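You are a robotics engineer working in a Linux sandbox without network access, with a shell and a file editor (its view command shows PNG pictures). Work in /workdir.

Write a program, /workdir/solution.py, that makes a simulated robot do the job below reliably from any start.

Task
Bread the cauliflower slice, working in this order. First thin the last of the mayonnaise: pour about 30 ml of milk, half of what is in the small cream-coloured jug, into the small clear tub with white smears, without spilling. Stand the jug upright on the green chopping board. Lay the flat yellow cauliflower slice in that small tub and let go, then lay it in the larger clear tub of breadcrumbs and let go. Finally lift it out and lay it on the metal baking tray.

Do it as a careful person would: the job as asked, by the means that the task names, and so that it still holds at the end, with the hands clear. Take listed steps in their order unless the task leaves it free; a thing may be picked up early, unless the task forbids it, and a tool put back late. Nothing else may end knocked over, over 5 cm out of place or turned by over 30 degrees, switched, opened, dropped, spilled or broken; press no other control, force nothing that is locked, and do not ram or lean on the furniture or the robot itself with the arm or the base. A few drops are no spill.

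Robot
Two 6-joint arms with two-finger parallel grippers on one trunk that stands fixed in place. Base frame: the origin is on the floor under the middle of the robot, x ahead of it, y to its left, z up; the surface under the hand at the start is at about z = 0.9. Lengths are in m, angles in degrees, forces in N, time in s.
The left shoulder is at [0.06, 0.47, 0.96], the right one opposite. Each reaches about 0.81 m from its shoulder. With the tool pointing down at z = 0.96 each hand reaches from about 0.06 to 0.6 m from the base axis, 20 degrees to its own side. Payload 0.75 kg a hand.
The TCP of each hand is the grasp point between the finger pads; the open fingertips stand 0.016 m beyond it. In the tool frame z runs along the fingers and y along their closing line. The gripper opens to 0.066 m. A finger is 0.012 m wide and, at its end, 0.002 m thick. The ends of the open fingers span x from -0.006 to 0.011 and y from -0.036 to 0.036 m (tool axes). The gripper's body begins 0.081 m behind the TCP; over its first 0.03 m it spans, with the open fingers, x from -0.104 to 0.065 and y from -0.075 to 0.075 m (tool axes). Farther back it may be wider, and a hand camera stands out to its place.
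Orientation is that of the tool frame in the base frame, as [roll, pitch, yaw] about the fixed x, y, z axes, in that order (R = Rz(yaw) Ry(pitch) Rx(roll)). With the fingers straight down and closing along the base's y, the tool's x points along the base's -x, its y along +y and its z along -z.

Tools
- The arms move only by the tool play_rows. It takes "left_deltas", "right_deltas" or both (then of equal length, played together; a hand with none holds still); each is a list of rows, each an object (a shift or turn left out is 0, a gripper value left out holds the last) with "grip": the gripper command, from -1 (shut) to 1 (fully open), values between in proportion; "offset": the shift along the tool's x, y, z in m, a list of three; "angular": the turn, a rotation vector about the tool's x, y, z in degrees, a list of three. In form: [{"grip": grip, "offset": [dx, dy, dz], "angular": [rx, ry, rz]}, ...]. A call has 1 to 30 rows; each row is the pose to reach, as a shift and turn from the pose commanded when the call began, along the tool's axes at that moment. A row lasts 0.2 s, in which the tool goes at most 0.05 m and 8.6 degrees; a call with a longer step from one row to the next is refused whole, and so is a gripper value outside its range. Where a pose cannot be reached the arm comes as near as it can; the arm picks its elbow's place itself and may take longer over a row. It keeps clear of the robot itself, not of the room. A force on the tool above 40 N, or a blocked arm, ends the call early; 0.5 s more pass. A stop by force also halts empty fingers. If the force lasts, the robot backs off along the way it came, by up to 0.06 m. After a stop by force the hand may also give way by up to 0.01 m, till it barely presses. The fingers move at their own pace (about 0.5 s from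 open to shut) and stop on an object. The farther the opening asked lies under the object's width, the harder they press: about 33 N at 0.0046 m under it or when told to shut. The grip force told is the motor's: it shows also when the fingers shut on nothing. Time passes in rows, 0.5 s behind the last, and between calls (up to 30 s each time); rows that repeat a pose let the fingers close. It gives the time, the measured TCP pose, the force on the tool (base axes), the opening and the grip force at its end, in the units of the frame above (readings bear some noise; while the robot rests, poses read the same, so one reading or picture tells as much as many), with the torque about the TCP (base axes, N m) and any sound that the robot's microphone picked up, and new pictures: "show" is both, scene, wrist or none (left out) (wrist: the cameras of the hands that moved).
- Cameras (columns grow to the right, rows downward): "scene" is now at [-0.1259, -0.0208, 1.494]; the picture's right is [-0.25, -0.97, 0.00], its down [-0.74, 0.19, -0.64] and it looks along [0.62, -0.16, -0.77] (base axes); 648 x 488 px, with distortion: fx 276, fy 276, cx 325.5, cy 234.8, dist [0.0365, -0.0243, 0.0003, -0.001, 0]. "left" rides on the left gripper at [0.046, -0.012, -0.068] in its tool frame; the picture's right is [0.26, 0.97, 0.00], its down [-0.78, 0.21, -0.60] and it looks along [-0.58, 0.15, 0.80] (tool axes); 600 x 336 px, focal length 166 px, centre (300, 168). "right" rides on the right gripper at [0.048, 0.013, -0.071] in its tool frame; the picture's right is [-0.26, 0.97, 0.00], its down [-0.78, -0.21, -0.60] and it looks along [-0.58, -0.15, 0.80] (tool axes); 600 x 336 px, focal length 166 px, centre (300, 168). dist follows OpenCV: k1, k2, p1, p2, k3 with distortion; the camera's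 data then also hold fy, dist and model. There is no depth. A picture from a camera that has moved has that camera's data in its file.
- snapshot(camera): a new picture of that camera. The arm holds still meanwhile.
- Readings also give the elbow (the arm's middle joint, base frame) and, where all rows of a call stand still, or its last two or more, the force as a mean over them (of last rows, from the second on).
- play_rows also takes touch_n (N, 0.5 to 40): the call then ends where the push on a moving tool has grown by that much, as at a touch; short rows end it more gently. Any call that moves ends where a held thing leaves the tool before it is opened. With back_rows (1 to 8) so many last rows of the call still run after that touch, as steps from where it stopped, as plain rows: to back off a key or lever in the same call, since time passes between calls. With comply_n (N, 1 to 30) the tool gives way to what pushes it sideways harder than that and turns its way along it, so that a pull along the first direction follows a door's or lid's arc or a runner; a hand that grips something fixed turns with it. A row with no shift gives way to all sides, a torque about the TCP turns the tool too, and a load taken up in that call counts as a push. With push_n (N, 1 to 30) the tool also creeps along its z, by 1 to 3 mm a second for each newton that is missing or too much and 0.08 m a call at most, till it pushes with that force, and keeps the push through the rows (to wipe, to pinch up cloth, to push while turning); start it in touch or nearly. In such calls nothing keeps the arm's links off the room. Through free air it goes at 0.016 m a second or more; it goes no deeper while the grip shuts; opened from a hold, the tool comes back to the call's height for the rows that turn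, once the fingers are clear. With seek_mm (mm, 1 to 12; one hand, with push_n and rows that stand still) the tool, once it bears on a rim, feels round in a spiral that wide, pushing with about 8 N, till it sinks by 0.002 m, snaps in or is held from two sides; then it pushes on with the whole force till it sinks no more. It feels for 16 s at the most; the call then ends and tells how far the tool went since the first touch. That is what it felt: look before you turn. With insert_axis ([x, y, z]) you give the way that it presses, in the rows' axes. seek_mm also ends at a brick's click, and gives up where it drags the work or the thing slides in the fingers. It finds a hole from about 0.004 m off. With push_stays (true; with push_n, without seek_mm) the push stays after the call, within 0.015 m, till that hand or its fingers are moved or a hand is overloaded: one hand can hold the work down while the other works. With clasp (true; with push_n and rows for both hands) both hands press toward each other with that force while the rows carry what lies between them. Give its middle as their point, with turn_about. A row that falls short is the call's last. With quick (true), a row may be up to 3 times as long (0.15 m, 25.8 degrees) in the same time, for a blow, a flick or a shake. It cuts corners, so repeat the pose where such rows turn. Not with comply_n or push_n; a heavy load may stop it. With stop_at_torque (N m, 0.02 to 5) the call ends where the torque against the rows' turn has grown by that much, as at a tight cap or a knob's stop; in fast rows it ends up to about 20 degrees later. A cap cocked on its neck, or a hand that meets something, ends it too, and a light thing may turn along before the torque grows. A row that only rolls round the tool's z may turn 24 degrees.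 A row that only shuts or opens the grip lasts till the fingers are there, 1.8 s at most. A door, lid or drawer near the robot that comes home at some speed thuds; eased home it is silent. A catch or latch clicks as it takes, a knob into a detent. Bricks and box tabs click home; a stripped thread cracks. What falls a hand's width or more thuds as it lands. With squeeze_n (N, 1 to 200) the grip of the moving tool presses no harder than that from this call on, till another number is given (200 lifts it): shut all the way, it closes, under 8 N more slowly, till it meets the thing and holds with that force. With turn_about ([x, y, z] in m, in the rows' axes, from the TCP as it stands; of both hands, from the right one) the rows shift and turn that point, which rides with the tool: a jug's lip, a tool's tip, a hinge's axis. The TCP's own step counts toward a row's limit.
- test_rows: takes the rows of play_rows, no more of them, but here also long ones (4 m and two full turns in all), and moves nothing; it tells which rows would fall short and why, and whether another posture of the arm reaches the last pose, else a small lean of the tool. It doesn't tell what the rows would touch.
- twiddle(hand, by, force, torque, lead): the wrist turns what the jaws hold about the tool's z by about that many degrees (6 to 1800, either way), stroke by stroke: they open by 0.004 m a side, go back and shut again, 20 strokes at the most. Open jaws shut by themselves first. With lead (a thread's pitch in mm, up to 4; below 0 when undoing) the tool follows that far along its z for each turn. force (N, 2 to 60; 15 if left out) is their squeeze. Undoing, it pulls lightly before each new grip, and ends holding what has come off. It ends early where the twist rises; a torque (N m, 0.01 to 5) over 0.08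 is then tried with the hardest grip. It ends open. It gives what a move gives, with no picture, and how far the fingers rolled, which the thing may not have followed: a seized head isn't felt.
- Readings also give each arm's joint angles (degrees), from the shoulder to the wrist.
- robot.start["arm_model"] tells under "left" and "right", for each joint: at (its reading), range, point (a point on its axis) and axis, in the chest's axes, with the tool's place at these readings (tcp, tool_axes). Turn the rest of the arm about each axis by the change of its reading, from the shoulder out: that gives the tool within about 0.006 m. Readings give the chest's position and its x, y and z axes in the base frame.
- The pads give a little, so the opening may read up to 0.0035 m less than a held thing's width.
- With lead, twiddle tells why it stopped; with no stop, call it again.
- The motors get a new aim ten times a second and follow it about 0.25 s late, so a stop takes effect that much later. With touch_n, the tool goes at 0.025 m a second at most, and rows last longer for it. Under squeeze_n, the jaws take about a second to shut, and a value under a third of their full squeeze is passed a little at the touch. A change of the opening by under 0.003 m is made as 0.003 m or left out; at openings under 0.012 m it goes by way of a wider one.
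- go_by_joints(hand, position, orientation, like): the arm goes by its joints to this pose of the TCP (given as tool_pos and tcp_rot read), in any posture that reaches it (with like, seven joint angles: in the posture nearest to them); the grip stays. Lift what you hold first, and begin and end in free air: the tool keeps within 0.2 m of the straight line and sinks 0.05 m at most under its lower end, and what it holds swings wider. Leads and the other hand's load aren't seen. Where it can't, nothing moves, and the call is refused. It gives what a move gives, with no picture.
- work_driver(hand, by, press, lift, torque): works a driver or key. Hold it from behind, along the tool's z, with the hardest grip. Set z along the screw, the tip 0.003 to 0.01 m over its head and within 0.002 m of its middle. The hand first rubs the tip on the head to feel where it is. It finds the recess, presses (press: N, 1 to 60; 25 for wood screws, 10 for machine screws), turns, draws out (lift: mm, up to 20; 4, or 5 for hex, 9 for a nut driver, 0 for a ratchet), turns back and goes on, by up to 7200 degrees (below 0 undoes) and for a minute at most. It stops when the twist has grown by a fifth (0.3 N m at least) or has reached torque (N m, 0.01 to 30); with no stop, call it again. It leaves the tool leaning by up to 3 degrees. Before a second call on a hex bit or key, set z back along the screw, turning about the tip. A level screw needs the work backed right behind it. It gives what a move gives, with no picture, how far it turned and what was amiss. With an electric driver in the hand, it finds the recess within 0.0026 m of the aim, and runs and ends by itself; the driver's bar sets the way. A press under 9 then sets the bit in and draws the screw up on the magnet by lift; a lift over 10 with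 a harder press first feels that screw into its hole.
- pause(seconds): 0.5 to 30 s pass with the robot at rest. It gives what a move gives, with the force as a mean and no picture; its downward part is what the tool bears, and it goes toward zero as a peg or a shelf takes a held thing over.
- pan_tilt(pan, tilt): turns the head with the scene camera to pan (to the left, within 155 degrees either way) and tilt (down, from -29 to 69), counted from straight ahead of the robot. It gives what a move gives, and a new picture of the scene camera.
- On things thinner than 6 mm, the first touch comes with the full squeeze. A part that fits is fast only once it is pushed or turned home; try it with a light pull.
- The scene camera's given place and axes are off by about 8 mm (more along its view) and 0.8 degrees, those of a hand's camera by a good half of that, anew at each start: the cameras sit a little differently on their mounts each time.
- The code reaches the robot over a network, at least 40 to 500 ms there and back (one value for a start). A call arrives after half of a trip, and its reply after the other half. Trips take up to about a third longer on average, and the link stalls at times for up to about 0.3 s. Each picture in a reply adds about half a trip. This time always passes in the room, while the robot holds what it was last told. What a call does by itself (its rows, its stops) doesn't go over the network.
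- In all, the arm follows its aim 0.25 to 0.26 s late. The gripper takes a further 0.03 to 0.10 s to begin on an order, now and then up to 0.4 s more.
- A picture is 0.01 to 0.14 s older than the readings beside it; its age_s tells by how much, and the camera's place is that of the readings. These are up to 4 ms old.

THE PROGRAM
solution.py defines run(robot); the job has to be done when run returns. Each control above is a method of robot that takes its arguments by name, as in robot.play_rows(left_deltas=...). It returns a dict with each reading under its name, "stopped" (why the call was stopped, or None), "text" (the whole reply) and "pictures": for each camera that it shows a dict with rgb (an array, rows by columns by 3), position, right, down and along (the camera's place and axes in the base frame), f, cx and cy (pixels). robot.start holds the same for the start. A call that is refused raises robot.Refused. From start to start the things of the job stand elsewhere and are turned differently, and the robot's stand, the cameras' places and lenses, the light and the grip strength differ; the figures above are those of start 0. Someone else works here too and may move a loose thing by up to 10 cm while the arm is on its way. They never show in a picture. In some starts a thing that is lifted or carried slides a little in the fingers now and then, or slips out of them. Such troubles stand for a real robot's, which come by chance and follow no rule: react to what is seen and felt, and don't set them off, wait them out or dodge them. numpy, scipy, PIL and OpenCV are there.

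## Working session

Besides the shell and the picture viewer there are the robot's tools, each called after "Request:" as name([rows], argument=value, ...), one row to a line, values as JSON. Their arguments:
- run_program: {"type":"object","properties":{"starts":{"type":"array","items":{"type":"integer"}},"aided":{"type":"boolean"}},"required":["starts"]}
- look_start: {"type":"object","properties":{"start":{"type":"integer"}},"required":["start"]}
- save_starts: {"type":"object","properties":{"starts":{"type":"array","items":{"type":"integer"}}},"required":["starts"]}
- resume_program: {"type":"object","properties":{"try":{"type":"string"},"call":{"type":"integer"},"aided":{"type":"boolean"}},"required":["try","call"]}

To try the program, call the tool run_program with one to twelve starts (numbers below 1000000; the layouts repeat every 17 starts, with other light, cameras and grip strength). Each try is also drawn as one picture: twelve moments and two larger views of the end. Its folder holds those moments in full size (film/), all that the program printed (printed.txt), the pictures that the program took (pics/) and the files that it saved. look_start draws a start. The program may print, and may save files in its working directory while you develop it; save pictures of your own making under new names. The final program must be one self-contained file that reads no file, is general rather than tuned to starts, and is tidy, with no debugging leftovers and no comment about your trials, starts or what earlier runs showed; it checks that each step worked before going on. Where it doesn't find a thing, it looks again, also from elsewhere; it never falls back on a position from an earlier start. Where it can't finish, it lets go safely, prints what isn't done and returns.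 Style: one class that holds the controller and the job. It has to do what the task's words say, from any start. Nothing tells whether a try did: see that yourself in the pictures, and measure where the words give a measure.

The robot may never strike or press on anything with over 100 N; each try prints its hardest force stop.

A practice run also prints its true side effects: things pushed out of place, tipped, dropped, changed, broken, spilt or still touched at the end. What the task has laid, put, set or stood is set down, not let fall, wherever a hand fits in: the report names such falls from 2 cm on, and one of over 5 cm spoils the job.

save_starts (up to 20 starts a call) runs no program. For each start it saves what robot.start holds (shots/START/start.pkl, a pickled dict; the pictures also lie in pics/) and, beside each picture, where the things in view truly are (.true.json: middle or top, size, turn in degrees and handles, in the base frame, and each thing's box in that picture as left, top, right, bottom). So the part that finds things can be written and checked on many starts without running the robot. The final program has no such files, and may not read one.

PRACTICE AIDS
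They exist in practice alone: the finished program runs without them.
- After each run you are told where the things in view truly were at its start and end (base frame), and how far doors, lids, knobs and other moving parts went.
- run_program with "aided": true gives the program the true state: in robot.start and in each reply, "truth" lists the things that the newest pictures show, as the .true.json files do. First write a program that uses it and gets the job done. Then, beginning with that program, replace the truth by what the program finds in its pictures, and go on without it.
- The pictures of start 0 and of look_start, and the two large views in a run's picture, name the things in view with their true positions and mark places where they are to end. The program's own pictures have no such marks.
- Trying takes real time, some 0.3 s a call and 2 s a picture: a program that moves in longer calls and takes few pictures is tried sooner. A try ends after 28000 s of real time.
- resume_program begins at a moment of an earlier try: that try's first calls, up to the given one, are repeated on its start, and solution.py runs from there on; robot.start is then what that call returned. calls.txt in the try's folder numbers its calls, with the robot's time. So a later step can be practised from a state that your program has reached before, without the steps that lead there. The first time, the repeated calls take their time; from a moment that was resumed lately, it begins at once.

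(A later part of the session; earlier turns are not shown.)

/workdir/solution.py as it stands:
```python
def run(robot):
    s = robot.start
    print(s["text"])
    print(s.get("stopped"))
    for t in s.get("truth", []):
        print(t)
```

```bash
cd /workdir; cp final_f.py solution.py; head -20 runs/083_start201/printed.txt | cut -c1-400; grep -n "FIRM\|GENTLE\|SOFT" p0.py p1.py p2.py | head -20; sed -n 47,83p p2.py; grep -n "def move" -A48 p1.py; grep -n "def follow" -A50 p1.py
```

```text
clock: 77.7
left_tool_pos: [0.2904, 0.6002, 1.1773]
left_tcp_rot: [179.7, -0.7, -150.0]
left_ft_force: [-0.7, 0.1, -1.6]
left_torque: [0.11, -0.14, -0.06]
left_opening: 0.0661
left_grip_force: 0.1
left_joint angles: [-29.3, -13.3, 0.0, 81.5, -0.3, 112.6, 0.5]
left_elbow: [0.05, 0.465, 1.2661]
right_tool_pos: [0.4694, -0.0944, 1.1323]
right_tcp_rot: [173.5, 50.8, 171.8]
right_ft_force: [-10.4, -16.5, -8.7]
right_torque: [0.16, -0.28, 0.22]
right_opening: 0.0658
right_grip_force: 0.0
right_joint angles: [55.9, 19.2, 0.0, 64.3, -43.6, 68.6, 67.0]
right_elbow: [0.1469, -0.3417, 1.2239]
right joints allow a turn about the tool's z of: [100.0, -240.0]
chest position: [-0.0002, -0.0, 0.96]
chest axes: [[1.0, 0.0, 0.0], [0.0, 1.0, 0.0], [0.0, 0.0, 1.0]]
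p0.py:26:GENTLE, FIRM = 7.5, 200                         # squeeze for the jug while upright, and while pouring
p2.py:76:        self.grip(0, rows=8, squeeze_n=GENTLE)
p2.py:234:        self.grip(0, rows=3, squeeze_n=FIRM)
    def take_jug(self):
        """Measure the jug from nearer and nearer, take it by its neck and lift it."""
        self.grip(OPEN)
        if self.fallen == "jug":
            self.right_jug()
            self.fallen = None
        jug = self.look_at_jug()
        azimuth = self.way_to_neck(jug)
        p, R = self.neck_grip(jug, azimuth)
        near = p - 0.12 * R[:, 2] + 0.05 * UP, tool_axes(azimuth, 42)
        if self.trace([near]) is None:
            self.swing(self.posture(near[0] + 0.05 * UP, near[1]))
        self.move(near)
        for back, shift, spin in ((0.12, 0.012, 5), (0.075, 0.005, 2), (0.045, 0.002, 1)):
            p, R = self.neck_grip(jug, azimuth)
            self.move((p - back * R[:, 2], R), step=0.012, within=0.0015 if back < 0.05 else None)
            before = jug
            jug, fit = fit_jug([self.look()], standing, jug, np.array([shift, shift, spin, 0.002]))
            self.note("jug", jug.round(4), round(fit, 2))
            if fit < 0.55 or np.linalg.norm(jug[:2] - before[:2]) > 3 * shift:
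                raise RuntimeError("the jug is not where it was")
        p, R = self.neck_grip(jug, azimuth)
        self.grip_neck(p, R, jug)
        self.move((p + 0.07 * UP, R), step=0.008)

    def grip_neck(self, p, R, jug):
        """Slide the open fingers round the neck, to this pose, and close them gently."""
        self.move((p, R), step=0.006, within=0.0015)
        self.note("at", ((self.pose()[0] - p) @ R * 1000).round(1), self.joints().round())
        self.grip(0, rows=8, squeeze_n=GENTLE)
        self.note("grip", self.now["right_opening"], self.now["right_grip_force"])
        if self.now["right_opening"] > 0.064:
            raise RuntimeError("the fingers missed the jug's neck")
        self.places["jug"] = jug[:3]
        self.take("jug", *standing(jug))
        self.check_hold()

122:    def move(self, *poses, step=0.02, angle=4.0, within=None, free=True):
123-        """Go straight through the poses, and settle `within` that distance of the last one.
124-
125-        In free air, the joints' friction alone can set off a stop: then the arm goes on more slowly.
126-        """
127-        for _ in range(3):
128-            path = self.trace(poses, None, step, angle)
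129-            if path is None:
130-                raise RuntimeError("a place that the arm needs is out of its reach")
131-            if self.follow(path, free) or not free:
132-                if within:
133-                    self.settle(*poses[-1], within)
134-                return
135-            at = self.pose()[0]
136-            detours = [np.linalg.norm(at - a[0]) + np.linalg.norm(at - b[0]) - np.linalg.norm(a[0] - b[0])
137-                       for a, b in zip([self.pose(path[0]), *poses], poses)]
138-            poses, step, angle = poses[np.argmin(detours):], step / 2, angle / 2
139-        raise RuntimeError("the arm is held up")
140-
141-    def settle(self, p, R, within, rounds=10):
142-        """Work shoulder and elbow onto the pose, and give the wrist the time to get there by itself."""
143-        for _ in range(rounds):
144-            q = self.joints()
145-            goal = self.solve(p, R, q)
146-            if goal is None:
147-                break
148-            miss = (goal - q) * [0, 1, 1, 0, 0, 0]
149-            self.note("  it", (goal - q).round(2), (q - self.aim).round(2), self.way[:3], np.round((self.pose()[0] - p) * 1000, 1))
150-            if np.linalg.norm(self.pose(q + miss)[0] - self.pose(q)[0]) < within:
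151-                if np.abs(goal - q)[3:5].max() < 0.8:
152-                    break
153-                miss *= 0
154-            way = np.sign(miss) * (np.abs(miss) > 0.5 * np.abs(miss).max())
155-            aim = np.where(way == self.way, self.aim + miss, goal - self.lag(goal, way) - 0.4 * way)
156-            aim = np.where(way == 0, self.aim, aim)
157-            self.way = np.where(way == 0, self.way, way)
158-            self.play([aim])
159-        self.note("settled", _, np.round((self.pose()[0] - p) * 1000, 1))
160-
161-    def swing(self, q):
162-        """Go through free air by the joints to the posture q."""
163-        if q is None:
164-            raise RuntimeError("a place that the arm needs is out of its reach")
165-        p, R = forward(self.arm, q)[:2]
166-        self.now = self.robot.go_by_joints(
167-            hand="right", position=p.tolist(), like=np.insert(q, 2, 0).tolist(),
168-            orientation=Rotation.from_matrix(R).as_euler("xyz", degrees=True).tolist())
169-        stopped, self.way = self.now["stopped"], np.zeros(6)
170-        self.aim = self.joints() if stopped else inverse(self.arm, p, R, self.joints())[0]
103:    def follow(self, path, free):
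104-        """Run along a joint path, each joint aimed ahead by its lag, which it learns in free air."""
105-        last, aims, run = self.joints(), [], np.zeros(6)
106-        behind = last - self.aim
107-        for q in path:
108-            moving = np.abs(q - last) > 0.15
109-            way = np.where(moving, np.sign(q - last), self.way)
110-            run = np.where(way == self.way, run, 0) + moving * np.abs(q - last)
111-            self.way, last = way, np.where(moving, q, last)
112-            behind = np.where(moving, self.lag(q, way), behind)
113-            behind[3:] = 0
114-            aims.append(q - behind)
115-        done = self.play(aims)
116-        if done and free:
117-            miss = np.clip(self.joints() - path[-1], -0.8, 0.8)
118-            for j in (1, 2):
119-                self.drag[int(self.way[j] > 0), j] += 0.5 * miss[j] * (run[j] > 1.5)
120-        return done
121-
122-    def move(self, *poses, step=0.02, angle=4.0, within=None, free=True):
123-        """Go straight through the poses, and settle `within` that distance of the last one.
124-
125-        In free air, the joints' friction alone can set off a stop: then the arm goes on more slowly.
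126-        """
127-        for _ in range(3):
128-            path = self.trace(poses, None, step, angle)
129-            if path is None:
130-                raise RuntimeError("a place that the arm needs is out of its reach")
131-            if self.follow(path, free) or not free:
132-                if within:
133-                    self.settle(*poses[-1], within)
134-                return
135-            at = self.pose()[0]
136-            detours = [np.linalg.norm(at - a[0]) + np.linalg.norm(at - b[0]) - np.linalg.norm(a[0] - b[0])
137-                       for a, b in zip([self.pose(path[0]), *poses], poses)]
138-            poses, step, angle = poses[np.argmin(detours):], step / 2, angle / 2
139-        raise RuntimeError("the arm is held up")
140-
141-    def settle(self, p, R, within, rounds=10):
142-        """Work shoulder and elbow onto the pose, and give the wrist the time to get there by itself."""
143-        for _ in range(rounds):
144-            q = self.joints()
145-            goal = self.solve(p, R, q)
146-            if goal is None:
147-                break
148-            miss = (goal - q) * [0, 1, 1, 0, 0, 0]
149-            self.note("  it", (goal - q).round(2), (q - self.aim).round(2), self.way[:3], np.round((self.pose()[0] - p) * 1000, 1))
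150-            if np.linalg.norm(self.pose(q + miss)[0] - self.pose(q)[0]) < within:
151-                if np.abs(goal - q)[3:5].max() < 0.8:
152-                    break
153-                miss *= 0
```

```bash
cd /workdir; grep -n "def play" -A42 p1.py; grep -n "def grip\b" -A16 p1.py; grep -n "def check_hold" -A14 p1.py; cat > solution.py <<'E'
def run(robot):
    s = robot.start
    print("\n".join(l for l in s["text"].splitlines() if not l.startswith(("left", "chest", "head", "right joints allow", "right_elbow"))))
    print(s.get("stopped"))
    r = robot.snapshot(camera="right")
    r = robot.snapshot(camera="scene")
    for t in r.get("truth", []):
        if t["name"] in ("milk jug", "mayonnaise tub"):
            print(t)
E
```

```text
71:    def play(self, aims):
72-        """Send aims of the joints as rows; tells whether they ran to their end.
73-
74-        After a stop the arm is aimed anew at where it is, so that the next rows count from a known pose.
75-        """
76-        steps, last = [], self.aim
77-        for aim in aims:
78-            (p0, R0), (p1, R1) = forward(self.arm, last)[:2], forward(self.arm, aim)[:2]
79-            parts = int(max(np.linalg.norm(p1 - p0) / 0.04,
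80-                            np.degrees(np.linalg.norm(turn_vector(R1 @ R0.T))) / 7.5)) + 1
81-            steps += [last + (aim - last) * k / parts for k in range(1, parts + 1)]
82-            last = aim
83-        for first in range(0, len(steps), 30):
84-            p0, R0 = forward(self.arm, self.aim)[:2]
85-            rows = []
86-            for aim in steps[first:first + 30]:
87-                p, R = forward(self.arm, aim)[:2]
88-                rows.append({"offset": (R0.T @ (p - p0)).tolist(),
89-                             "angular": np.degrees(turn_vector(R0.T @ R)).tolist()})
90-                self.aim = aim
91-            self.now = self.robot.play_rows(right_deltas=rows)
92-            if self.now["stopped"]:
93-                self.aim, self.way = self.joints(), np.zeros(6)
94-                self.note("STOP", self.now["stopped"], self.now["right_ft_force"], self.now["right_opening"], self.joints().round())
95-                try:
96-                    self.check_hold()
97-                finally:
98-                    self.swing(self.joints())
99-                return False
100-            self.check_hold()
101-        return True
102-
103-    def follow(self, path, free):
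104-        """Run along a joint path, each joint aimed ahead by its lag, which it learns in free air."""
105-        last, aims, run = self.joints(), [], np.zeros(6)
106-        behind = last - self.aim
107-        for q in path:
108-            moving = np.abs(q - last) > 0.15
109-            way = np.where(moving, np.sign(q - last), self.way)
110-            run = np.where(way == self.way, run, 0) + moving * np.abs(q - last)
111-            self.way, last = way, np.where(moving, q, last)
112-            behind = np.where(moving, self.lag(q, way), behind)
113-            behind[3:] = 0
196:    def grip(self, opening, rows=1, **options):
197-        row = {"grip": float(np.clip(2 * opening / OPEN - 1, -1, 1))}
198-        self.now = self.robot.play_rows(right_deltas=[row] * rows, **options)
199-        return self.now["right_opening"]
200-
201-    def release(self, *openings):
202-        """Open step by step, with the arm so aimed that it neither sinks nor rises as it comes free."""
203-        self.holds = None
204-        for opening in openings:
205-            q, self.way = self.joints(), np.zeros(6)
206-            self.play([q - 0.6 * self.lag(q, -np.ones(6)) - 0.4 * self.lag(q, np.ones(6))])
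207-            self.note("eased", self.pose()[0][2].round(4), self.now["right_ft_force"])
208-            self.grip(opening, rows=2)
209-            self.note("opened", self.pose()[0][2].round(4), self.now["right_opening"])
210-
211-    def take(self, name, p, R):
212-        """Note that the fingers hold this thing, which now has this pose."""
225:    def check_hold(self):
226-        """Raise if what the fingers should hold has left them."""
227-        slipped = self.holds == "slice" and "left the tool" in str(self.now["stopped"])
228-        if slipped or self.holds and self.now["right_opening"] < LEAST_OPENING[self.holds]:
229-            if self.holds == "slice":
230-                self.places["slice"] = np.r_[self.held_pose()[0][:2], 0]
231-            self.fallen, self.holds = self.holds, None
232-            raise RuntimeError(f"the {self.fallen} is not in the fingers")
233-
234-    # ------------------------------------------------------------ cameras and calibration
235-
236-    def scene(self):
237-        cam = nudged(camera(self.robot.snapshot(camera="scene")["pictures"]["scene"]), self.scene_error)
238-        cam.grey = self.map.grey
239-        return cam
```

Request:
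resume_program(try="082_start201", call=31, aided=true)

```text
start 201: the program ran to its end; ended at 65 s after 2 calls; force stops 0; side effects: mayo tub tipped; mayo tub was pushed out of place; picture: runs/084_start201/film.png
truly, at the start (base frame, m): milk jug middle [0.518, -0.04, 0.95], turned 0.0 degrees; mayonnaise tub middle [0.42, -0.17, 0.92], turned -90.0 degrees; chopping board top [0.464, 0.231, 0.907], turned 8.0 degrees; narrow cauliflower slice middle [0.311, -0.012, 0.908], turned -153.0 degrees; mayo tub top [0.42, -0.17, 0.904], turned -90.0 degrees; crumb tub top [0.35, -0.386, 0.904], turned -74.0 degrees; tray top [0.67, -0.25, 0.904], turned -90.0 degrees; crumb tub middle [0.35, -0.386, 0.926], turned -74.0 degrees; chopping board middle [0.464, 0.231, 0.903], turned 8.0 degrees; top right drawer unit drawer middle [0.459, -0.4, 0.781], slid to 0.0 (shut 0.0, open 0.475); baking tray middle [0.67, -0.25, 0.909], turned -90.0 degrees
truly, at the end (base frame, m): milk jug middle [0.477, -0.127, 0.959], turned 80.0 degrees; mayonnaise tub middle [0.449, -0.157, 0.961], turned -87.0 degrees; chopping board top [0.464, 0.231, 0.907], turned 8.0 degrees; narrow cauliflower slice middle [0.311, -0.012, 0.908], turned -153.0 degrees; mayo tub top [0.435, -0.161, 0.953], turned -87.0 degrees; crumb tub top [0.35, -0.386, 0.904], turned -74.0 degrees; baking tray middle [0.67, -0.25, 0.909], turned -90.0 degrees; crumb tub middle [0.35, -0.386, 0.926], turned -74.0 degrees; herb jar lid middle [0.73, 0.05, 1.028], turned -90.0 degrees; top right drawer unit drawer middle [0.459, -0.4, 0.781], slid to 0.0 (shut 0.0, open 0.475); herb jar middle [0.73, 0.05, 0.967], turned -90.0 degrees; lid middle [0.87, -0.24, 1.054], turned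 -80.0 degrees; jar of pasta sauce middle [0.87, -0.24, 0.979], turned -80.0 degrees; kitchen scale tare button middle [0.534, 0.855, 0.919], slid to -0.0 (shut 0.0, open 0.002); chopping board middle [0.464, 0.231, 0.903], turned 8.0 degrees; breadcrumb canister lid middle [0.9, -0.13, 1.019], turned -100.0 degrees
truly, parts that move: top right drawer unit drawer slides from 0 (shut) to 475 (open) mm: 0 at the start, 0 to 0 on the way, 0 at the end; kitchen scale tare button slides from 0 (shut) to 2 (open) mm: -0 at the start, -0 to -0 on the way, -0 at the end
clock: 64.3
right_tool_pos: [0.461, -0.1811, 1.0863]
right_tcp_rot: [-179.9, 67.0, -84.9]
right_ft_force: [1.0, 1.3, 2.0]
right_torque: [-0.16, -0.03, -0.01]
right_opening: 0.0406
right_grip_force: 0.0
right_joint angles: [14.2, 15.6, 0.0, 87.6, -110.9, -76.5, 81.1]
stopped in row 13 (right hand): the held thing left the tool; the commanded pose is now the measured one
stopped in row 13 (right hand): the held thing left the tool; the commanded pose is now the measured one
{'name': 'milk jug', 'centre': [0.477, -0.127, 0.959], 'size': [0.115, 0.075, 0.1], 'yaw': 80.0, 'tilt': 21, 'foot_top_z': [0.895, 1.023], 'handles': [[0.482, -0.073, 0.967]]}
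{'name': 'mayonnaise tub', 'centre': [0.449, -0.157, 0.961], 'size': [0.152, 0.149, 0.04], 'yaw': -87.0, 'tilt': 61, 'foot_top_z': [0.863, 1.058]}
```

Request:
resume_program(try="082_start201", call=33, aided=true)

```text
start 201: the program ran to its end; ended at 67 s after 2 calls; force stops 0; side effects: mayo tub tipped; mayo tub was pushed out of place; picture: runs/085_start201/film.png
truly, at the start (base frame, m): milk jug middle [0.518, -0.04, 0.95], turned 0.0 degrees; mayonnaise tub middle [0.42, -0.17, 0.92], turned -90.0 degrees; chopping board top [0.464, 0.231, 0.907], turned 8.0 degrees; narrow cauliflower slice middle [0.311, -0.012, 0.908], turned -153.0 degrees; mayo tub top [0.42, -0.17, 0.904], turned -90.0 degrees; crumb tub top [0.35, -0.386, 0.904], turned -74.0 degrees; tray top [0.67, -0.25, 0.904], turned -90.0 degrees; crumb tub middle [0.35, -0.386, 0.926], turned -74.0 degrees; chopping board middle [0.464, 0.231, 0.903], turned 8.0 degrees; top right drawer unit drawer middle [0.459, -0.4, 0.781], slid to 0.0 (shut 0.0, open 0.475); baking tray middle [0.67, -0.25, 0.909], turned -90.0 degrees
truly, at the end (base frame, m): milk jug middle [0.477, -0.127, 0.959], turned 80.0 degrees; mayonnaise tub middle [0.449, -0.157, 0.961], turned -87.0 degrees; chopping board top [0.464, 0.231, 0.907], turned 8.0 degrees; narrow cauliflower slice middle [0.311, -0.012, 0.908], turned -153.0 degrees; mayo tub top [0.435, -0.161, 0.953], turned -87.0 degrees; crumb tub top [0.35, -0.386, 0.904], turned -74.0 degrees; tray top [0.67, -0.25, 0.904], turned -90.0 degrees; baking tray middle [0.67, -0.25, 0.909], turned -90.0 degrees; crumb tub middle [0.35, -0.386, 0.926], turned -74.0 degrees; herb jar lid middle [0.73, 0.05, 1.028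], turned -90.0 degrees; top right drawer unit drawer middle [0.459, -0.4, 0.781], slid to 0.0 (shut 0.0, open 0.475); herb jar middle [0.73, 0.05, 0.967], turned -90.0 degrees; lid middle [0.87, -0.24, 1.054], turned -80.0 degrees; jar of pasta sauce middle [0.87, -0.24, 0.979], turned -80.0 degrees; kitchen scale tare button middle [0.534, 0.855, 0.919], slid to -0.0 (shut 0.0, open 0.002); chopping board middle [0.464, 0.231, 0.903], turned 8.0 degrees
truly, parts that move: top right drawer unit drawer slides from 0 (shut) to 475 (open) mm: 0 at the start, 0 to 0 on the way, 0 at the end; kitchen scale tare button slides from 0 (shut) to 2 (open) mm: -0 at the start, -0 to -0 on the way, -0 at the end
clock: 66.5
right_tool_pos: [0.4616, -0.1814, 1.0818]
right_tcp_rot: [179.2, 66.6, -85.7]
right_ft_force: [1.2, 0.9, 4.3]
right_mean force: [-1.18, 0.3, 3.71]
right_torque: [-0.11, -0.12, -0.24]
right_opening: 0.0658
right_grip_force: 0.0
right_joint angles: [14.2, 16.0, 0.0, 87.7, -111.3, -76.5, 81.1]
None
{'name': 'milk jug', 'centre': [0.477, -0.127, 0.959], 'size': [0.115, 0.075, 0.1], 'yaw': 80.0, 'tilt': 21, 'foot_top_z': [0.895, 1.023], 'handles': [[0.482, -0.073, 0.967]]}
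{'name': 'mayonnaise tub', 'centre': [0.449, -0.157, 0.961], 'size': [0.152, 0.149, 0.04], 'yaw': -87.0, 'tilt': 61, 'foot_top_z': [0.863, 1.058]}
```

```bash
cd /workdir; cp final_f.py solution.py; python fin.py /tmp/check_f.py >/dev/null; cmp /tmp/check_f.py solution.py && echo same; python -m pyflakes solution.py 2>&1 | head
```

```text
same
python3.13: No module named pyflakes
```

Request:
run_program(starts=[204,205,206,207,208,209,210,211,212,213,214,215])

```text
start 204: the program ran to its end; ended at 361 s after 201 calls; force stops 0; side effects: none; picture: runs/086_start204/film.png
truly, at the start (base frame, m): milk jug middle [0.518, -0.04, 0.95], turned 0.0 degrees; mayonnaise tub middle [0.42, -0.17, 0.92], turned -90.0 degrees; chopping board top [0.388, 0.211, 0.907], turned 16.0 degrees; narrow cauliflower slice middle [0.3, -0.01, 0.908], turned 67.0 degrees; mayo tub top [0.42, -0.17, 0.904], turned -90.0 degrees; crumb tub top [0.336, -0.48, 0.904], turned -87.0 degrees; tray top [0.67, -0.25, 0.904], turned -90.0 degrees; crumb tub middle [0.336, -0.48, 0.926], turned -87.0 degrees; chopping board middle [0.388, 0.211, 0.903], turned 16.0 degrees; top right drawer unit drawer middle [0.459, -0.4, 0.781], slid to 0.0 (shut 0.0, open 0.475)
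truly, at the end (base frame, m): milk jug middle [0.318, 0.225, 0.957], turned 73.0 degrees; mayonnaise tub middle [0.418, -0.169, 0.92], turned -90.0 degrees; chopping board top [0.388, 0.211, 0.907], turned 16.0 degrees; narrow cauliflower slice middle [0.629, -0.359, 0.912], turned 14.0 degrees; mayo tub top [0.418, -0.169, 0.904], turned -90.0 degrees; crumb tub top [0.337, -0.479, 0.904], turned -87.0 degrees; tray top [0.67, -0.25, 0.904], turned -90.0 degrees; crumb tub middle [0.337, -0.479, 0.926], turned -87.0 degrees
truly, parts that move: top right drawer unit drawer slides from 0 (shut) to 475 (open) mm: 0 at the start, 0 to 0 on the way, 0 at the end; second right drawer unit drawer slides from 0 (shut) to 475 (open) mm: 0 at the start, 0 to 0 on the way, 0 at the end; right base cupboard door turns from 0 (shut) to 108 (open) degrees: 0 at the start, 0 to 0 on the way, 0 at the end

start 205: the program ran to its end; ended at 263 s after 187 calls; force stops 0; side effects: none; picture: runs/086_start205/film.png
truly, at the start (base frame, m): milk jug middle [0.518, -0.09, 0.95], turned 0.0 degrees; mayonnaise tub middle [0.388, -0.246, 0.92], turned -84.0 degrees; chopping board top [0.404, 0.243, 0.907], turned -79.0 degrees; narrow cauliflower slice middle [0.386, -0.063, 0.908], turned -120.0 degrees; mayo tub top [0.388, -0.246, 0.904], turned -84.0 degrees; crumb tub top [0.362, -0.522, 0.904], turned -123.0 degrees; tray top [0.67, -0.3, 0.904], turned -90.0 degrees; chopping board middle [0.404, 0.243, 0.903], turned -79.0 degrees; crumb tub middle [0.362, -0.522, 0.926], turned -123.0 degrees
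truly, at the end (base frame, m): milk jug middle [0.38, 0.181, 0.957], turned 68.0 degrees; mayonnaise tub middle [0.388, -0.246, 0.92], turned -84.0 degrees; chopping board top [0.404, 0.243, 0.907], turned -79.0 degrees; narrow cauliflower slice middle [0.626, -0.405, 0.912], turned -173.0 degrees; mayo tub top [0.388, -0.246, 0.904], turned -84.0 degrees; crumb tub top [0.363, -0.521, 0.904], turned -123.0 degrees; tray top [0.67, -0.3, 0.904], turned -90.0 degrees; crumb tub middle [0.363, -0.521, 0.926], turned -123.0 degrees; top right drawer unit drawer middle [0.459, -0.45, 0.781], slid to 0.0 (shut 0.0, open 0.475)
truly, parts that move: kitchen scale tare button slides from 0 (shut) to 2 (open) mm: -0 at the start, -0 to -0 on the way, -0 at the end; top right drawer unit drawer slides from 0 (shut) to 475 (open) mm: 0 at the start, 0 to 0 on the way, 0 at the end; second right drawer unit drawer slides from 0 (shut) to 475 (open) mm: 0 at the start, 0 to 0 on the way, 0 at the end; right base cupboard door turns from 0 (shut) to 108 (open) degrees: 0 at the start, 0 to 0 on the way, 0 at the end

start 206: the program ran to its end; ended at 276 s after 188 calls; force stops 0; side effects: none; picture: runs/086_start206/film.png
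truly, at the start (base frame, m): milk jug middle [0.518, -0.14, 0.95], turned 0.0 degrees; mayonnaise tub middle [0.42, -0.27, 0.92], turned -90.0 degrees; chopping board top [0.42, 0.222, 0.907], turned -140.0 degrees; narrow cauliflower slice middle [0.354, -0.041, 0.908], turned -116.0 degrees; mayo tub top [0.42, -0.27, 0.904], turned -90.0 degrees; crumb tub top [0.323, -0.532, 0.904], turned 1.0 degrees; tray top [0.67, -0.35, 0.904], turned -90.0 degrees; crumb tub middle [0.323, -0.532, 0.926], turned 1.0 degrees; chopping board middle [0.42, 0.222, 0.903], turned -140.0 degrees; baking tray middle [0.67, -0.35, 0.909], turned -90.0 degrees
truly, at the end (base frame, m): milk jug middle [0.369, 0.187, 0.957], turned 63.0 degrees; mayonnaise tub middle [0.418, -0.274, 0.92], turned -89.0 degrees; chopping board top [0.42, 0.222, 0.907], turned -140.0 degrees; narrow cauliflower slice middle [0.628, -0.455, 0.912], turned -177.0 degrees; mayo tub top [0.418, -0.274, 0.904], turned -89.0 degrees; crumb tub top [0.323, -0.534, 0.904], turned 2.0 degrees; tray top [0.67, -0.35, 0.904], turned -90.0 degrees; crumb tub middle [0.323, -0.534, 0.926], turned 2.0 degrees; top right drawer unit drawer middle [0.459, -0.5, 0.781], slid to 0.0 (shut 0.0, open 0.475)
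truly, parts that move: top right drawer unit drawer slides from 0 (shut) to 475 (open) mm: 0 at the start, 0 to 0 on the way, 0 at the end; second right drawer unit drawer slides from 0 (shut) to 475 (open) mm: 0 at the start, 0 to 0 on the way, 0 at the end; right base cupboard door turns from 0 (shut) to 108 (open) degrees: 0 at the start, 0 to 0 on the way, 0 at the end

start 207: the program ran to its end; ended at 276 s after 192 calls; force stops 0; side effects: none; picture: runs/086_start207/film.png
truly, at the start (base frame, m): milk jug middle [0.518, -0.04, 0.95], turned 0.0 degrees; mayonnaise tub middle [0.301, -0.177, 0.92], turned 111.0 degrees; chopping board top [0.348, 0.293, 0.907], turned 178.0 degrees; narrow cauliflower slice middle [0.278, 0.003, 0.908], turned -2.0 degrees; mayo tub top [0.301, -0.177, 0.904], turned 111.0 degrees; crumb tub top [0.354, -0.407, 0.904], turned -88.0 degrees; tray top [0.67, -0.25, 0.904], turned -90.0 degrees; crumb tub middle [0.354, -0.407, 0.926], turned -88.0 degrees; chopping board middle [0.348, 0.293, 0.903], turned 178.0 degrees; top right drawer unit drawer middle [0.459, -0.4, 0.781], slid to 0.0 (shut 0.0, open 0.475)
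truly, at the end (base frame, m): milk jug middle [0.257, 0.25, 0.957], turned 70.0 degrees; mayonnaise tub middle [0.298, -0.177, 0.92], turned 110.0 degrees; chopping board top [0.348, 0.293, 0.907], turned 178.0 degrees; narrow cauliflower slice middle [0.625, -0.358, 0.912], turned 11.0 degrees; mayo tub top [0.298, -0.177, 0.904], turned 110.0 degrees; crumb tub top [0.354, -0.407, 0.904], turned -87.0 degrees; tray top [0.67, -0.25, 0.904], turned -90.0 degrees; crumb tub middle [0.354, -0.407, 0.926], turned -87.0 degrees; chopping board middle [0.348, 0.293, 0.903], turned 178.0 degrees
truly, parts that move: top right drawer unit drawer slides from 0 (shut) to 475 (open) mm: 0 at the start, 0 to 0 on the way, 0 at the end; second right drawer unit drawer slides from 0 (shut) to 475 (open) mm: 0 at the start, 0 to 0 on the way, 0 at the end; right base cupboard door turns from 0 (shut) to 108 (open) degrees: 0 at the start, 0 to 0 on the way, 0 at the end

start 208: the program ran to its end; ended at 321 s after 234 calls; force stops 0; side effects: none; picture: runs/086_start208/film.png
truly, at the start (base frame, m): milk jug middle [0.518, -0.04, 0.95], turned 0.0 degrees; mayonnaise tub middle [0.42, -0.17, 0.92], turned -90.0 degrees; chopping board top [0.401, 0.266, 0.907], turned 33.0 degrees; narrow cauliflower slice middle [0.356, 0.004, 0.908], turned 146.0 degrees; mayo tub top [0.42, -0.17, 0.904], turned -90.0 degrees; crumb tub top [0.343, -0.407, 0.904], turned 80.0 degrees; tray top [0.67, -0.25, 0.904], turned -90.0 degrees; crumb tub middle [0.343, -0.407, 0.926], turned 80.0 degrees; chopping board middle [0.401, 0.266, 0.903], turned 33.0 degrees; top right drawer unit drawer middle [0.459, -0.4, 0.781], slid to 0.0 (shut 0.0,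 open 0.475)
truly, at the end (base frame, m): milk jug middle [0.362, 0.227, 0.957], turned 57.0 degrees; mayonnaise tub middle [0.418, -0.171, 0.92], turned -89.0 degrees; chopping board top [0.401, 0.266, 0.907], turned 33.0 degrees; narrow cauliflower slice middle [0.632, -0.355, 0.912], turned -170.0 degrees; mayo tub top [0.418, -0.171, 0.904], turned -89.0 degrees; crumb tub top [0.343, -0.406, 0.904], turned 80.0 degrees; tray top [0.67, -0.25, 0.904], turned -90.0 degrees; crumb tub middle [0.343, -0.406, 0.926], turned 80.0 degrees; chopping board middle [0.401, 0.266, 0.903], turned 33.0 degrees
truly, parts that move: top right drawer unit drawer slides from 0 (shut) to 475 (open) mm: 0 at the start, 0 to 0 on the way, 0 at the end; kitchen scale tare button slides from 0 (shut) to 2 (open) mm: -0 at the start, -0 to -0 on the way, -0 at the end; second right drawer unit drawer slides from 0 (shut) to 475 (open) mm: 0 at the start, 0 to 0 on the way, 0 at the end; right base cupboard door turns from 0 (shut) to 108 (open) degrees: 0 at the start, 0 to 0 on the way, 0 at the end

start 209: the program ran to its end; ended at 392 s after 215 calls; force stops 0; side effects: none; picture: runs/086_start209/film.png
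truly, at the start (base frame, m): milk jug middle [0.568, -0.14, 0.95], turned 0.0 degrees; mayonnaise tub middle [0.419, -0.281, 0.92], turned 177.0 degrees; chopping board top [0.403, 0.205, 0.907], turned 82.0 degrees; narrow cauliflower slice middle [0.338, -0.113, 0.908], turned -108.0 degrees; mayo tub top [0.419, -0.281, 0.904], turned 177.0 degrees; crumb tub top [0.383, -0.527, 0.904], turned -1.0 degrees; tray top [0.72, -0.35, 0.904], turned -90.0 degrees; crumb tub middle [0.383, -0.527, 0.926], turned -1.0 degrees; chopping board middle [0.403, 0.205, 0.903], turned 82.0 degrees
truly, at the end (base frame, m): milk jug middle [0.416, 0.165, 0.957], turned 63.0 degrees; mayonnaise tub middle [0.419, -0.283, 0.92], turned 177.0 degrees; chopping board top [0.403, 0.205, 0.907], turned 82.0 degrees; narrow cauliflower slice middle [0.679, -0.458, 0.912], turned -178.0 degrees; mayo tub top [0.419, -0.283, 0.904], turned 177.0 degrees; crumb tub top [0.384, -0.527, 0.904], turned -1.0 degrees; tray top [0.72, -0.35, 0.904], turned -90.0 degrees; crumb tub middle [0.384, -0.527, 0.926], turned -1.0 degrees
truly, parts that move: top right drawer unit drawer slides from 0 (shut) to 475 (open) mm: 0 at the start, 0 to 0 on the way, 0 at the end; second right drawer unit drawer slides from 0 (shut) to 475 (open) mm: 0 at the start, 0 to 0 on the way, 0 at the end; right base cupboard door turns from 0 (shut) to 108 (open) degrees: 0 at the start, 0 to 0 on the way, 0 at the end; third right drawer unit drawer slides from 0 (shut) to 475 (open) mm: 0 at the start, 0 to 0 on the way, 0 at the end

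start 210: the program ran to its end; ended at 275 s after 189 calls; force stops 0; side effects: none; picture: runs/086_start210/film.png
truly, at the start (base frame, m): milk jug middle [0.518, -0.19, 0.95], turned 0.0 degrees; mayonnaise tub middle [0.353, -0.295, 0.92], turned 176.0 degrees; chopping board top [0.397, 0.147, 0.907], turned 65.0 degrees; narrow cauliflower slice middle [0.271, -0.118, 0.908], turned -70.0 degrees; mayo tub top [0.353, -0.295, 0.904], turned 176.0 degrees; crumb tub top [0.36, -0.551, 0.904], turned -121.0 degrees; tray top [0.67, -0.4, 0.904], turned -90.0 degrees; crumb tub middle [0.36, -0.551, 0.926], turned -121.0 degrees; kitchen scale tare button middle [0.534, 0.705, 0.919], slid to -0.0 (shut 0.0, open 0.002); baking tray middle [0.67, -0.4, 0.909], turned -90.0 degrees; top right drawer unit drawer middle [0.458, -0.55, 0.781], slid to 0.0 (shut 0.0, open 0.475); chopping board middle [0.397, 0.147, 0.903], turned 65.0 degrees
truly, at the end (base frame, m): milk jug middle [0.423, 0.166, 0.957], turned 62.0 degrees; mayonnaise tub middle [0.353, -0.296, 0.92], turned 177.0 degrees; chopping board top [0.397, 0.147, 0.907], turned 65.0 degrees; narrow cauliflower slice middle [0.631, -0.458, 0.912], turned -178.0 degrees; mayo tub top [0.353, -0.296, 0.904], turned 177.0 degrees; crumb tub top [0.361, -0.555, 0.904], turned -121.0 degrees; tray top [0.67, -0.4, 0.904], turned -90.0 degrees; crumb tub middle [0.361, -0.555, 0.926], turned -121.0 degrees; kitchen scale tare button middle [0.534, 0.705, 0.919], slid to -0.0 (shut 0.0, open 0.002); top right drawer unit drawer middle [0.458, -0.55, 0.781], slid to 0.0 (shut 0.0, open 0.475); top left drawer unit drawer middle [0.458, 0.7, 0.78], slid to 0.0 (shut 0.0, open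 0.475)
truly, parts that move: kitchen scale tare button slides from 0 (shut) to 2 (open) mm: -0 at the start, -0 to -0 on the way, -0 at the end; top right drawer unit drawer slides from 0 (shut) to 475 (open) mm: 0 at the start, 0 to 0 on the way, 0 at the end; top left drawer unit drawer slides from 0 (shut) to 475 (open) mm: 0 at the start, 0 to 0 on the way, 0 at the end; second right drawer unit drawer slides from 0 (shut) to 475 (open) mm: 0 at the start, 0 to 0 on the way, 0 at the end; right base cupboard door turns from 0 (shut) to 108 (open) degrees: 0 at the start, 0 to 0 on the way, 0 at the end

start 211: the program ran to its end; ended at 315 s after 194 calls; force stops 0; side effects: none; picture: runs/086_start211/film.png
truly, at the start (base frame, m): milk jug middle [0.568, -0.14, 0.95], turned 0.0 degrees; mayonnaise tub middle [0.376, -0.294, 0.92], turned 179.0 degrees; chopping board top [0.441, 0.23, 0.907], turned 162.0 degrees; narrow cauliflower slice middle [0.36, -0.097, 0.908], turned 66.0 degrees; mayo tub top [0.376, -0.294, 0.904], turned 179.0 degrees; crumb tub top [0.381, -0.521, 0.904], turned 9.0 degrees; tray top [0.72, -0.35, 0.904], turned -90.0 degrees; crumb tub middle [0.381, -0.521, 0.926], turned 9.0 degrees; chopping board middle [0.441, 0.23, 0.903], turned 162.0 degrees
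truly, at the end (base frame, m): milk jug middle [0.338, 0.216, 0.957], turned 71.0 degrees; mayonnaise tub middle [0.373, -0.294, 0.92], turned 178.0 degrees; narrow cauliflower slice middle [0.677, -0.454, 0.912], turned -4.0 degrees; mayo tub top [0.373, -0.294, 0.904], turned 178.0 degrees; crumb tub top [0.381, -0.521, 0.904], turned 9.0 degrees; tray top [0.72, -0.35, 0.904], turned -90.0 degrees; crumb tub middle [0.381, -0.521, 0.926], turned 9.0 degrees; kitchen scale tare button middle [0.584, 0.755, 0.919], slid to -0.0 (shut 0.0, open 0.002)
truly, parts that move: kitchen scale tare button slides from 0 (shut) to 2 (open) mm: -0 at the start, -0 to -0 on the way, -0 at the end; top right drawer unit drawer slides from 0 (shut) to 475 (open) mm: 0 at the start, 0 to 0 on the way, 0 at the end; second right drawer unit drawer slides from 0 (shut) to 475 (open) mm: 0 at the start, 0 to 0 on the way, 0 at the end; right base cupboard door turns from 0 (shut) to 108 (open) degrees: 0 at the start, 0 to 0 on the way, 0 at the end; third right drawer unit drawer slides from 0 (shut) to 475 (open) mm: 0 at the start, 0 to 0 on the way, 0 at the end

start 212: the program ran to its end; ended at 430 s after 264 calls; force stops 0; side effects: none; picture: runs/086_start212/film.png
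truly, at the start (base frame, m): milk jug middle [0.568, -0.09, 0.95], turned 0.0 degrees; mayonnaise tub middle [0.496, -0.221, 0.92], turned -180.0 degrees; chopping board top [0.438, 0.248, 0.907], turned -155.0 degrees; narrow cauliflower slice middle [0.33, -0.052, 0.908], turned -93.0 degrees; mayo tub top [0.496, -0.221, 0.904], turned -180.0 degrees; crumb tub top [0.402, -0.524, 0.904], turned -94.0 degrees; tray top [0.72, -0.3, 0.904], turned -90.0 degrees; crumb tub middle [0.402, -0.524, 0.926], turned -94.0 degrees; chopping board middle [0.438, 0.248, 0.903], turned -155.0 degrees
truly, at the end (base frame, m): milk jug middle [0.391, 0.194, 0.957], turned 68.0 degrees; mayonnaise tub middle [0.496, -0.223, 0.92], turned -179.0 degrees; chopping board top [0.438, 0.248, 0.907], turned -155.0 degrees; narrow cauliflower slice middle [0.68, -0.408, 0.912], turned -175.0 degrees; mayo tub top [0.496, -0.223, 0.904], turned -179.0 degrees; crumb tub top [0.403, -0.525, 0.904], turned -94.0 degrees; tray top [0.72, -0.3, 0.904], turned -90.0 degrees; crumb tub middle [0.403, -0.525, 0.926], turned -94.0 degrees
truly, parts that move: top right drawer unit drawer slides from 0 (shut) to 475 (open) mm: 0 at the start, 0 to 0 on the way, 0 at the end; second right drawer unit drawer slides from 0 (shut) to 475 (open) mm: 0 at the start, 0 to 0 on the way, 0 at the end; right base cupboard door turns from 0 (shut) to 108 (open) degrees: 0 at the start, 0 to 0 on the way, 0 at the end; third right drawer unit drawer slides from 0 (shut) to 475 (open) mm: 0 at the start, 0 to 0 on the way, 0 at the end

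start 213: the program ran to its end; ended at 300 s after 195 calls; force stops 0; side effects: none; picture: runs/086_start213/film.png
truly, at the start (base frame, m): milk jug middle [0.518, -0.14, 0.95], turned 0.0 degrees; mayonnaise tub middle [0.424, -0.279, 0.92], turned 173.0 degrees; chopping board top [0.488, 0.159, 0.907], turned 2.0 degrees; narrow cauliflower slice middle [0.283, -0.084, 0.908], turned -25.0 degrees; mayo tub top [0.424, -0.279, 0.904], turned 173.0 degrees; crumb tub top [0.332, -0.525, 0.904], turned 173.0 degrees; tray top [0.67, -0.35, 0.904], turned -90.0 degrees; crumb tub middle [0.332, -0.525, 0.926], turned 173.0 degrees; chopping board middle [0.488, 0.159, 0.903], turned 2.0 degrees; baking tray middle [0.67, -0.35, 0.909], turned -90.0 degrees
truly, at the end (base frame, m): milk jug middle [0.419, 0.171, 0.957], turned 62.0 degrees; mayonnaise tub middle [0.423, -0.279, 0.92], turned 172.0 degrees; chopping board top [0.488, 0.159, 0.907], turned 2.0 degrees; narrow cauliflower slice middle [0.622, -0.455, 0.912], turned -2.0 degrees; mayo tub top [0.423, -0.279, 0.904], turned 172.0 degrees; crumb tub top [0.333, -0.525, 0.904], turned 173.0 degrees; tray top [0.67, -0.35, 0.904], turned -90.0 degrees; crumb tub middle [0.333, -0.525, 0.926], turned 173.0 degrees; kitchen scale tare button middle [0.534, 0.755, 0.919], slid to -0.0 (shut 0.0, open 0.002); top right drawer unit drawer middle [0.459, -0.5, 0.781], slid to 0.0 (shut 0.0, open 0.475)
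truly, parts that move: top right drawer unit drawer slides from 0 (shut) to 475 (open) mm: 0 at the start, 0 to 0 on the way, 0 at the end; kitchen scale tare button slides from 0 (shut) to 2 (open) mm: -0 at the start, -0 to -0 on the way, -0 at the end; second right drawer unit drawer slides from 0 (shut) to 475 (open) mm: 0 at the start, 0 to 0 on the way, 0 at the end; right base cupboard door turns from 0 (shut) to 108 (open) degrees: 0 at the start, 0 to 0 on the way, 0 at the end

start 214: the program ran to its end; ended at 281 s after 202 calls; force stops 0; side effects: none; picture: runs/086_start214/film.png
truly, at the start (base frame, m): milk jug middle [0.518, -0.09, 0.95], turned 0.0 degrees; mayonnaise tub middle [0.313, -0.229, 0.92], turned 95.0 degrees; chopping board top [0.466, 0.17, 0.907], turned 6.0 degrees; narrow cauliflower slice middle [0.344, -0.036, 0.908], turned 127.0 degrees; mayo tub top [0.313, -0.229, 0.904], turned 95.0 degrees; crumb tub top [0.329, -0.487, 0.904], turned 114.0 degrees; tray top [0.67, -0.3, 0.904], turned -90.0 degrees; crumb tub middle [0.329, -0.487, 0.926], turned 114.0 degrees; top right drawer unit drawer middle [0.459, -0.45, 0.781], slid to 0.0 (shut 0.0, open 0.475); baking tray middle [0.67, -0.3, 0.909], turned -90.0 degrees; chopping board middle [0.466, 0.17, 0.903], turned 6.0 degrees
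truly, at the end (base frame, m): milk jug middle [0.422, 0.17, 0.957], turned 63.0 degrees; mayonnaise tub middle [0.316, -0.226, 0.92], turned 95.0 degrees; chopping board top [0.466, 0.17, 0.907], turned 6.0 degrees; narrow cauliflower slice middle [0.628, -0.407, 0.912], turned 4.0 degrees; mayo tub top [0.316, -0.226, 0.904], turned 95.0 degrees; crumb tub top [0.33, -0.486, 0.904], turned 114.0 degrees; tray top [0.67, -0.3, 0.904], turned -90.0 degrees; crumb tub middle [0.33, -0.486, 0.926], turned 114.0 degrees; top right drawer unit drawer middle [0.459, -0.45, 0.781], slid to 0.0 (shut 0.0, open 0.475)
truly, parts that move: top right drawer unit drawer slides from 0 (shut) to 475 (open) mm: 0 at the start, 0 to 0 on the way, 0 at the end; second right drawer unit drawer slides from 0 (shut) to 475 (open) mm: 0 at the start, 0 to 0 on the way, 0 at the end; right base cupboard door turns from 0 (shut) to 108 (open) degrees: 0 at the start, 0 to 0 on the way, 0 at the end

start 215: the program ran to its end; ended at 269 s after 186 calls; force stops 0; side effects: none; picture: runs/086_start215/film.png
truly, at the start (base frame, m): milk jug middle [0.518, -0.04, 0.95], turned 0.0 degrees; mayonnaise tub middle [0.42, -0.17, 0.92], turned -90.0 degrees; chopping board top [0.378, 0.273, 0.907], turned 10.0 degrees; narrow cauliflower slice middle [0.375, -0.038, 0.908], turned -171.0 degrees; mayo tub top [0.42, -0.17, 0.904], turned -90.0 degrees; crumb tub top [0.333, -0.421, 0.904], turned -2.0 degrees; tray top [0.67, -0.25, 0.904], turned -90.0 degrees; crumb tub middle [0.333, -0.421, 0.926], turned -2.0 degrees; chopping board middle [0.378, 0.273, 0.903], turned 10.0 degrees; top right drawer unit drawer middle [0.459, -0.4, 0.781], slid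 to 0.0 (shut 0.0, open 0.475)
truly, at the end (base frame, m): milk jug middle [0.3, 0.232, 0.957], turned 64.0 degrees; mayonnaise tub middle [0.416, -0.17, 0.92], turned -90.0 degrees; chopping board top [0.378, 0.273, 0.907], turned 10.0 degrees; narrow cauliflower slice middle [0.63, -0.357, 0.912], turned -168.0 degrees; mayo tub top [0.416, -0.17, 0.904], turned -90.0 degrees; crumb tub top [0.333, -0.42, 0.904], turned -1.0 degrees; tray top [0.67, -0.25, 0.904], turned -90.0 degrees; crumb tub middle [0.333, -0.42, 0.926], turned -1.0 degrees; chopping board middle [0.378, 0.273, 0.903], turned 10.0 degrees
truly, parts that move: top right drawer unit drawer slides from 0 (shut) to 475 (open) mm: 0 at the start, 0 to 0 on the way, 0 at the end; second right drawer unit drawer slides from 0 (shut) to 475 (open) mm: 0 at the start, 0 to 0 on the way, 0 at the end; right base cupboard door turns from 0 (shut) to 108 (open) degrees: 0 at the start, 0 to 0 on the way, 0 at the end
```

```bash
cd /workdir; for s in 204 205 206 207 208 209 210 211 212 213 214 215; do echo "$s: $(cat runs/086_start$s/printed.txt | cut -c1-200)"; done; cat chk.py; python chk.py 086 204 205 206 207 208 209; cp v/a.png v/b.png; python chk.py 086 210 211 212 213 214 215
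```

```text
204: 
205: 
206: 
207: 
208: 
209: 
210: 
211: 
212: 
213: 
214: 
215: 
"""per start: the wrist pictures of the slice phase, small, one row a start"""
import sys,glob,os
from PIL import Image, ImageDraw
run=sys.argv[1]; rows=[]
for s in sys.argv[2:]:
    d=f'runs/{run}_start{s}/pics'
    w=sorted(glob.glob(d+'/*_right.png')); sc=sorted(glob.glob(d+'/*_scene.png'))
    n=lambda f:int(os.path.basename(f)[:3])
    # slice phase: after the last long run of scene pictures (the pour) and the jug's last wrist picture
    gaps=[(n(b)-n(a),i) for i,(a,b) in enumerate(zip(w,w[1:]))]
    k=max(gaps)[1]+2
    rows.append((s,w[k:],sc[-1]))
W=max(len(r[1]) for r in rows); cw,ch=92,104
M=Image.new('RGB',(cw*W+300,ch*len(rows)))
for j,(s,w,last) in enumerate(rows):
    M.paste(Image.open(last).convert('RGB').crop((90,130,550,310)).resize((296,ch)),(0,j*ch))
    for i,f in enumerate(w):
        M.paste(Image.open(f).convert('RGB').crop((180,0,420,270)).resize((cw,ch)),(300+i*cw,j*ch))
    ImageDraw.Draw(M).text((3,j*ch+3),s,fill=(255,0,255))
M.save('v/a.png'); print(M.size)
(1772, 624)
(2508, 624)
```

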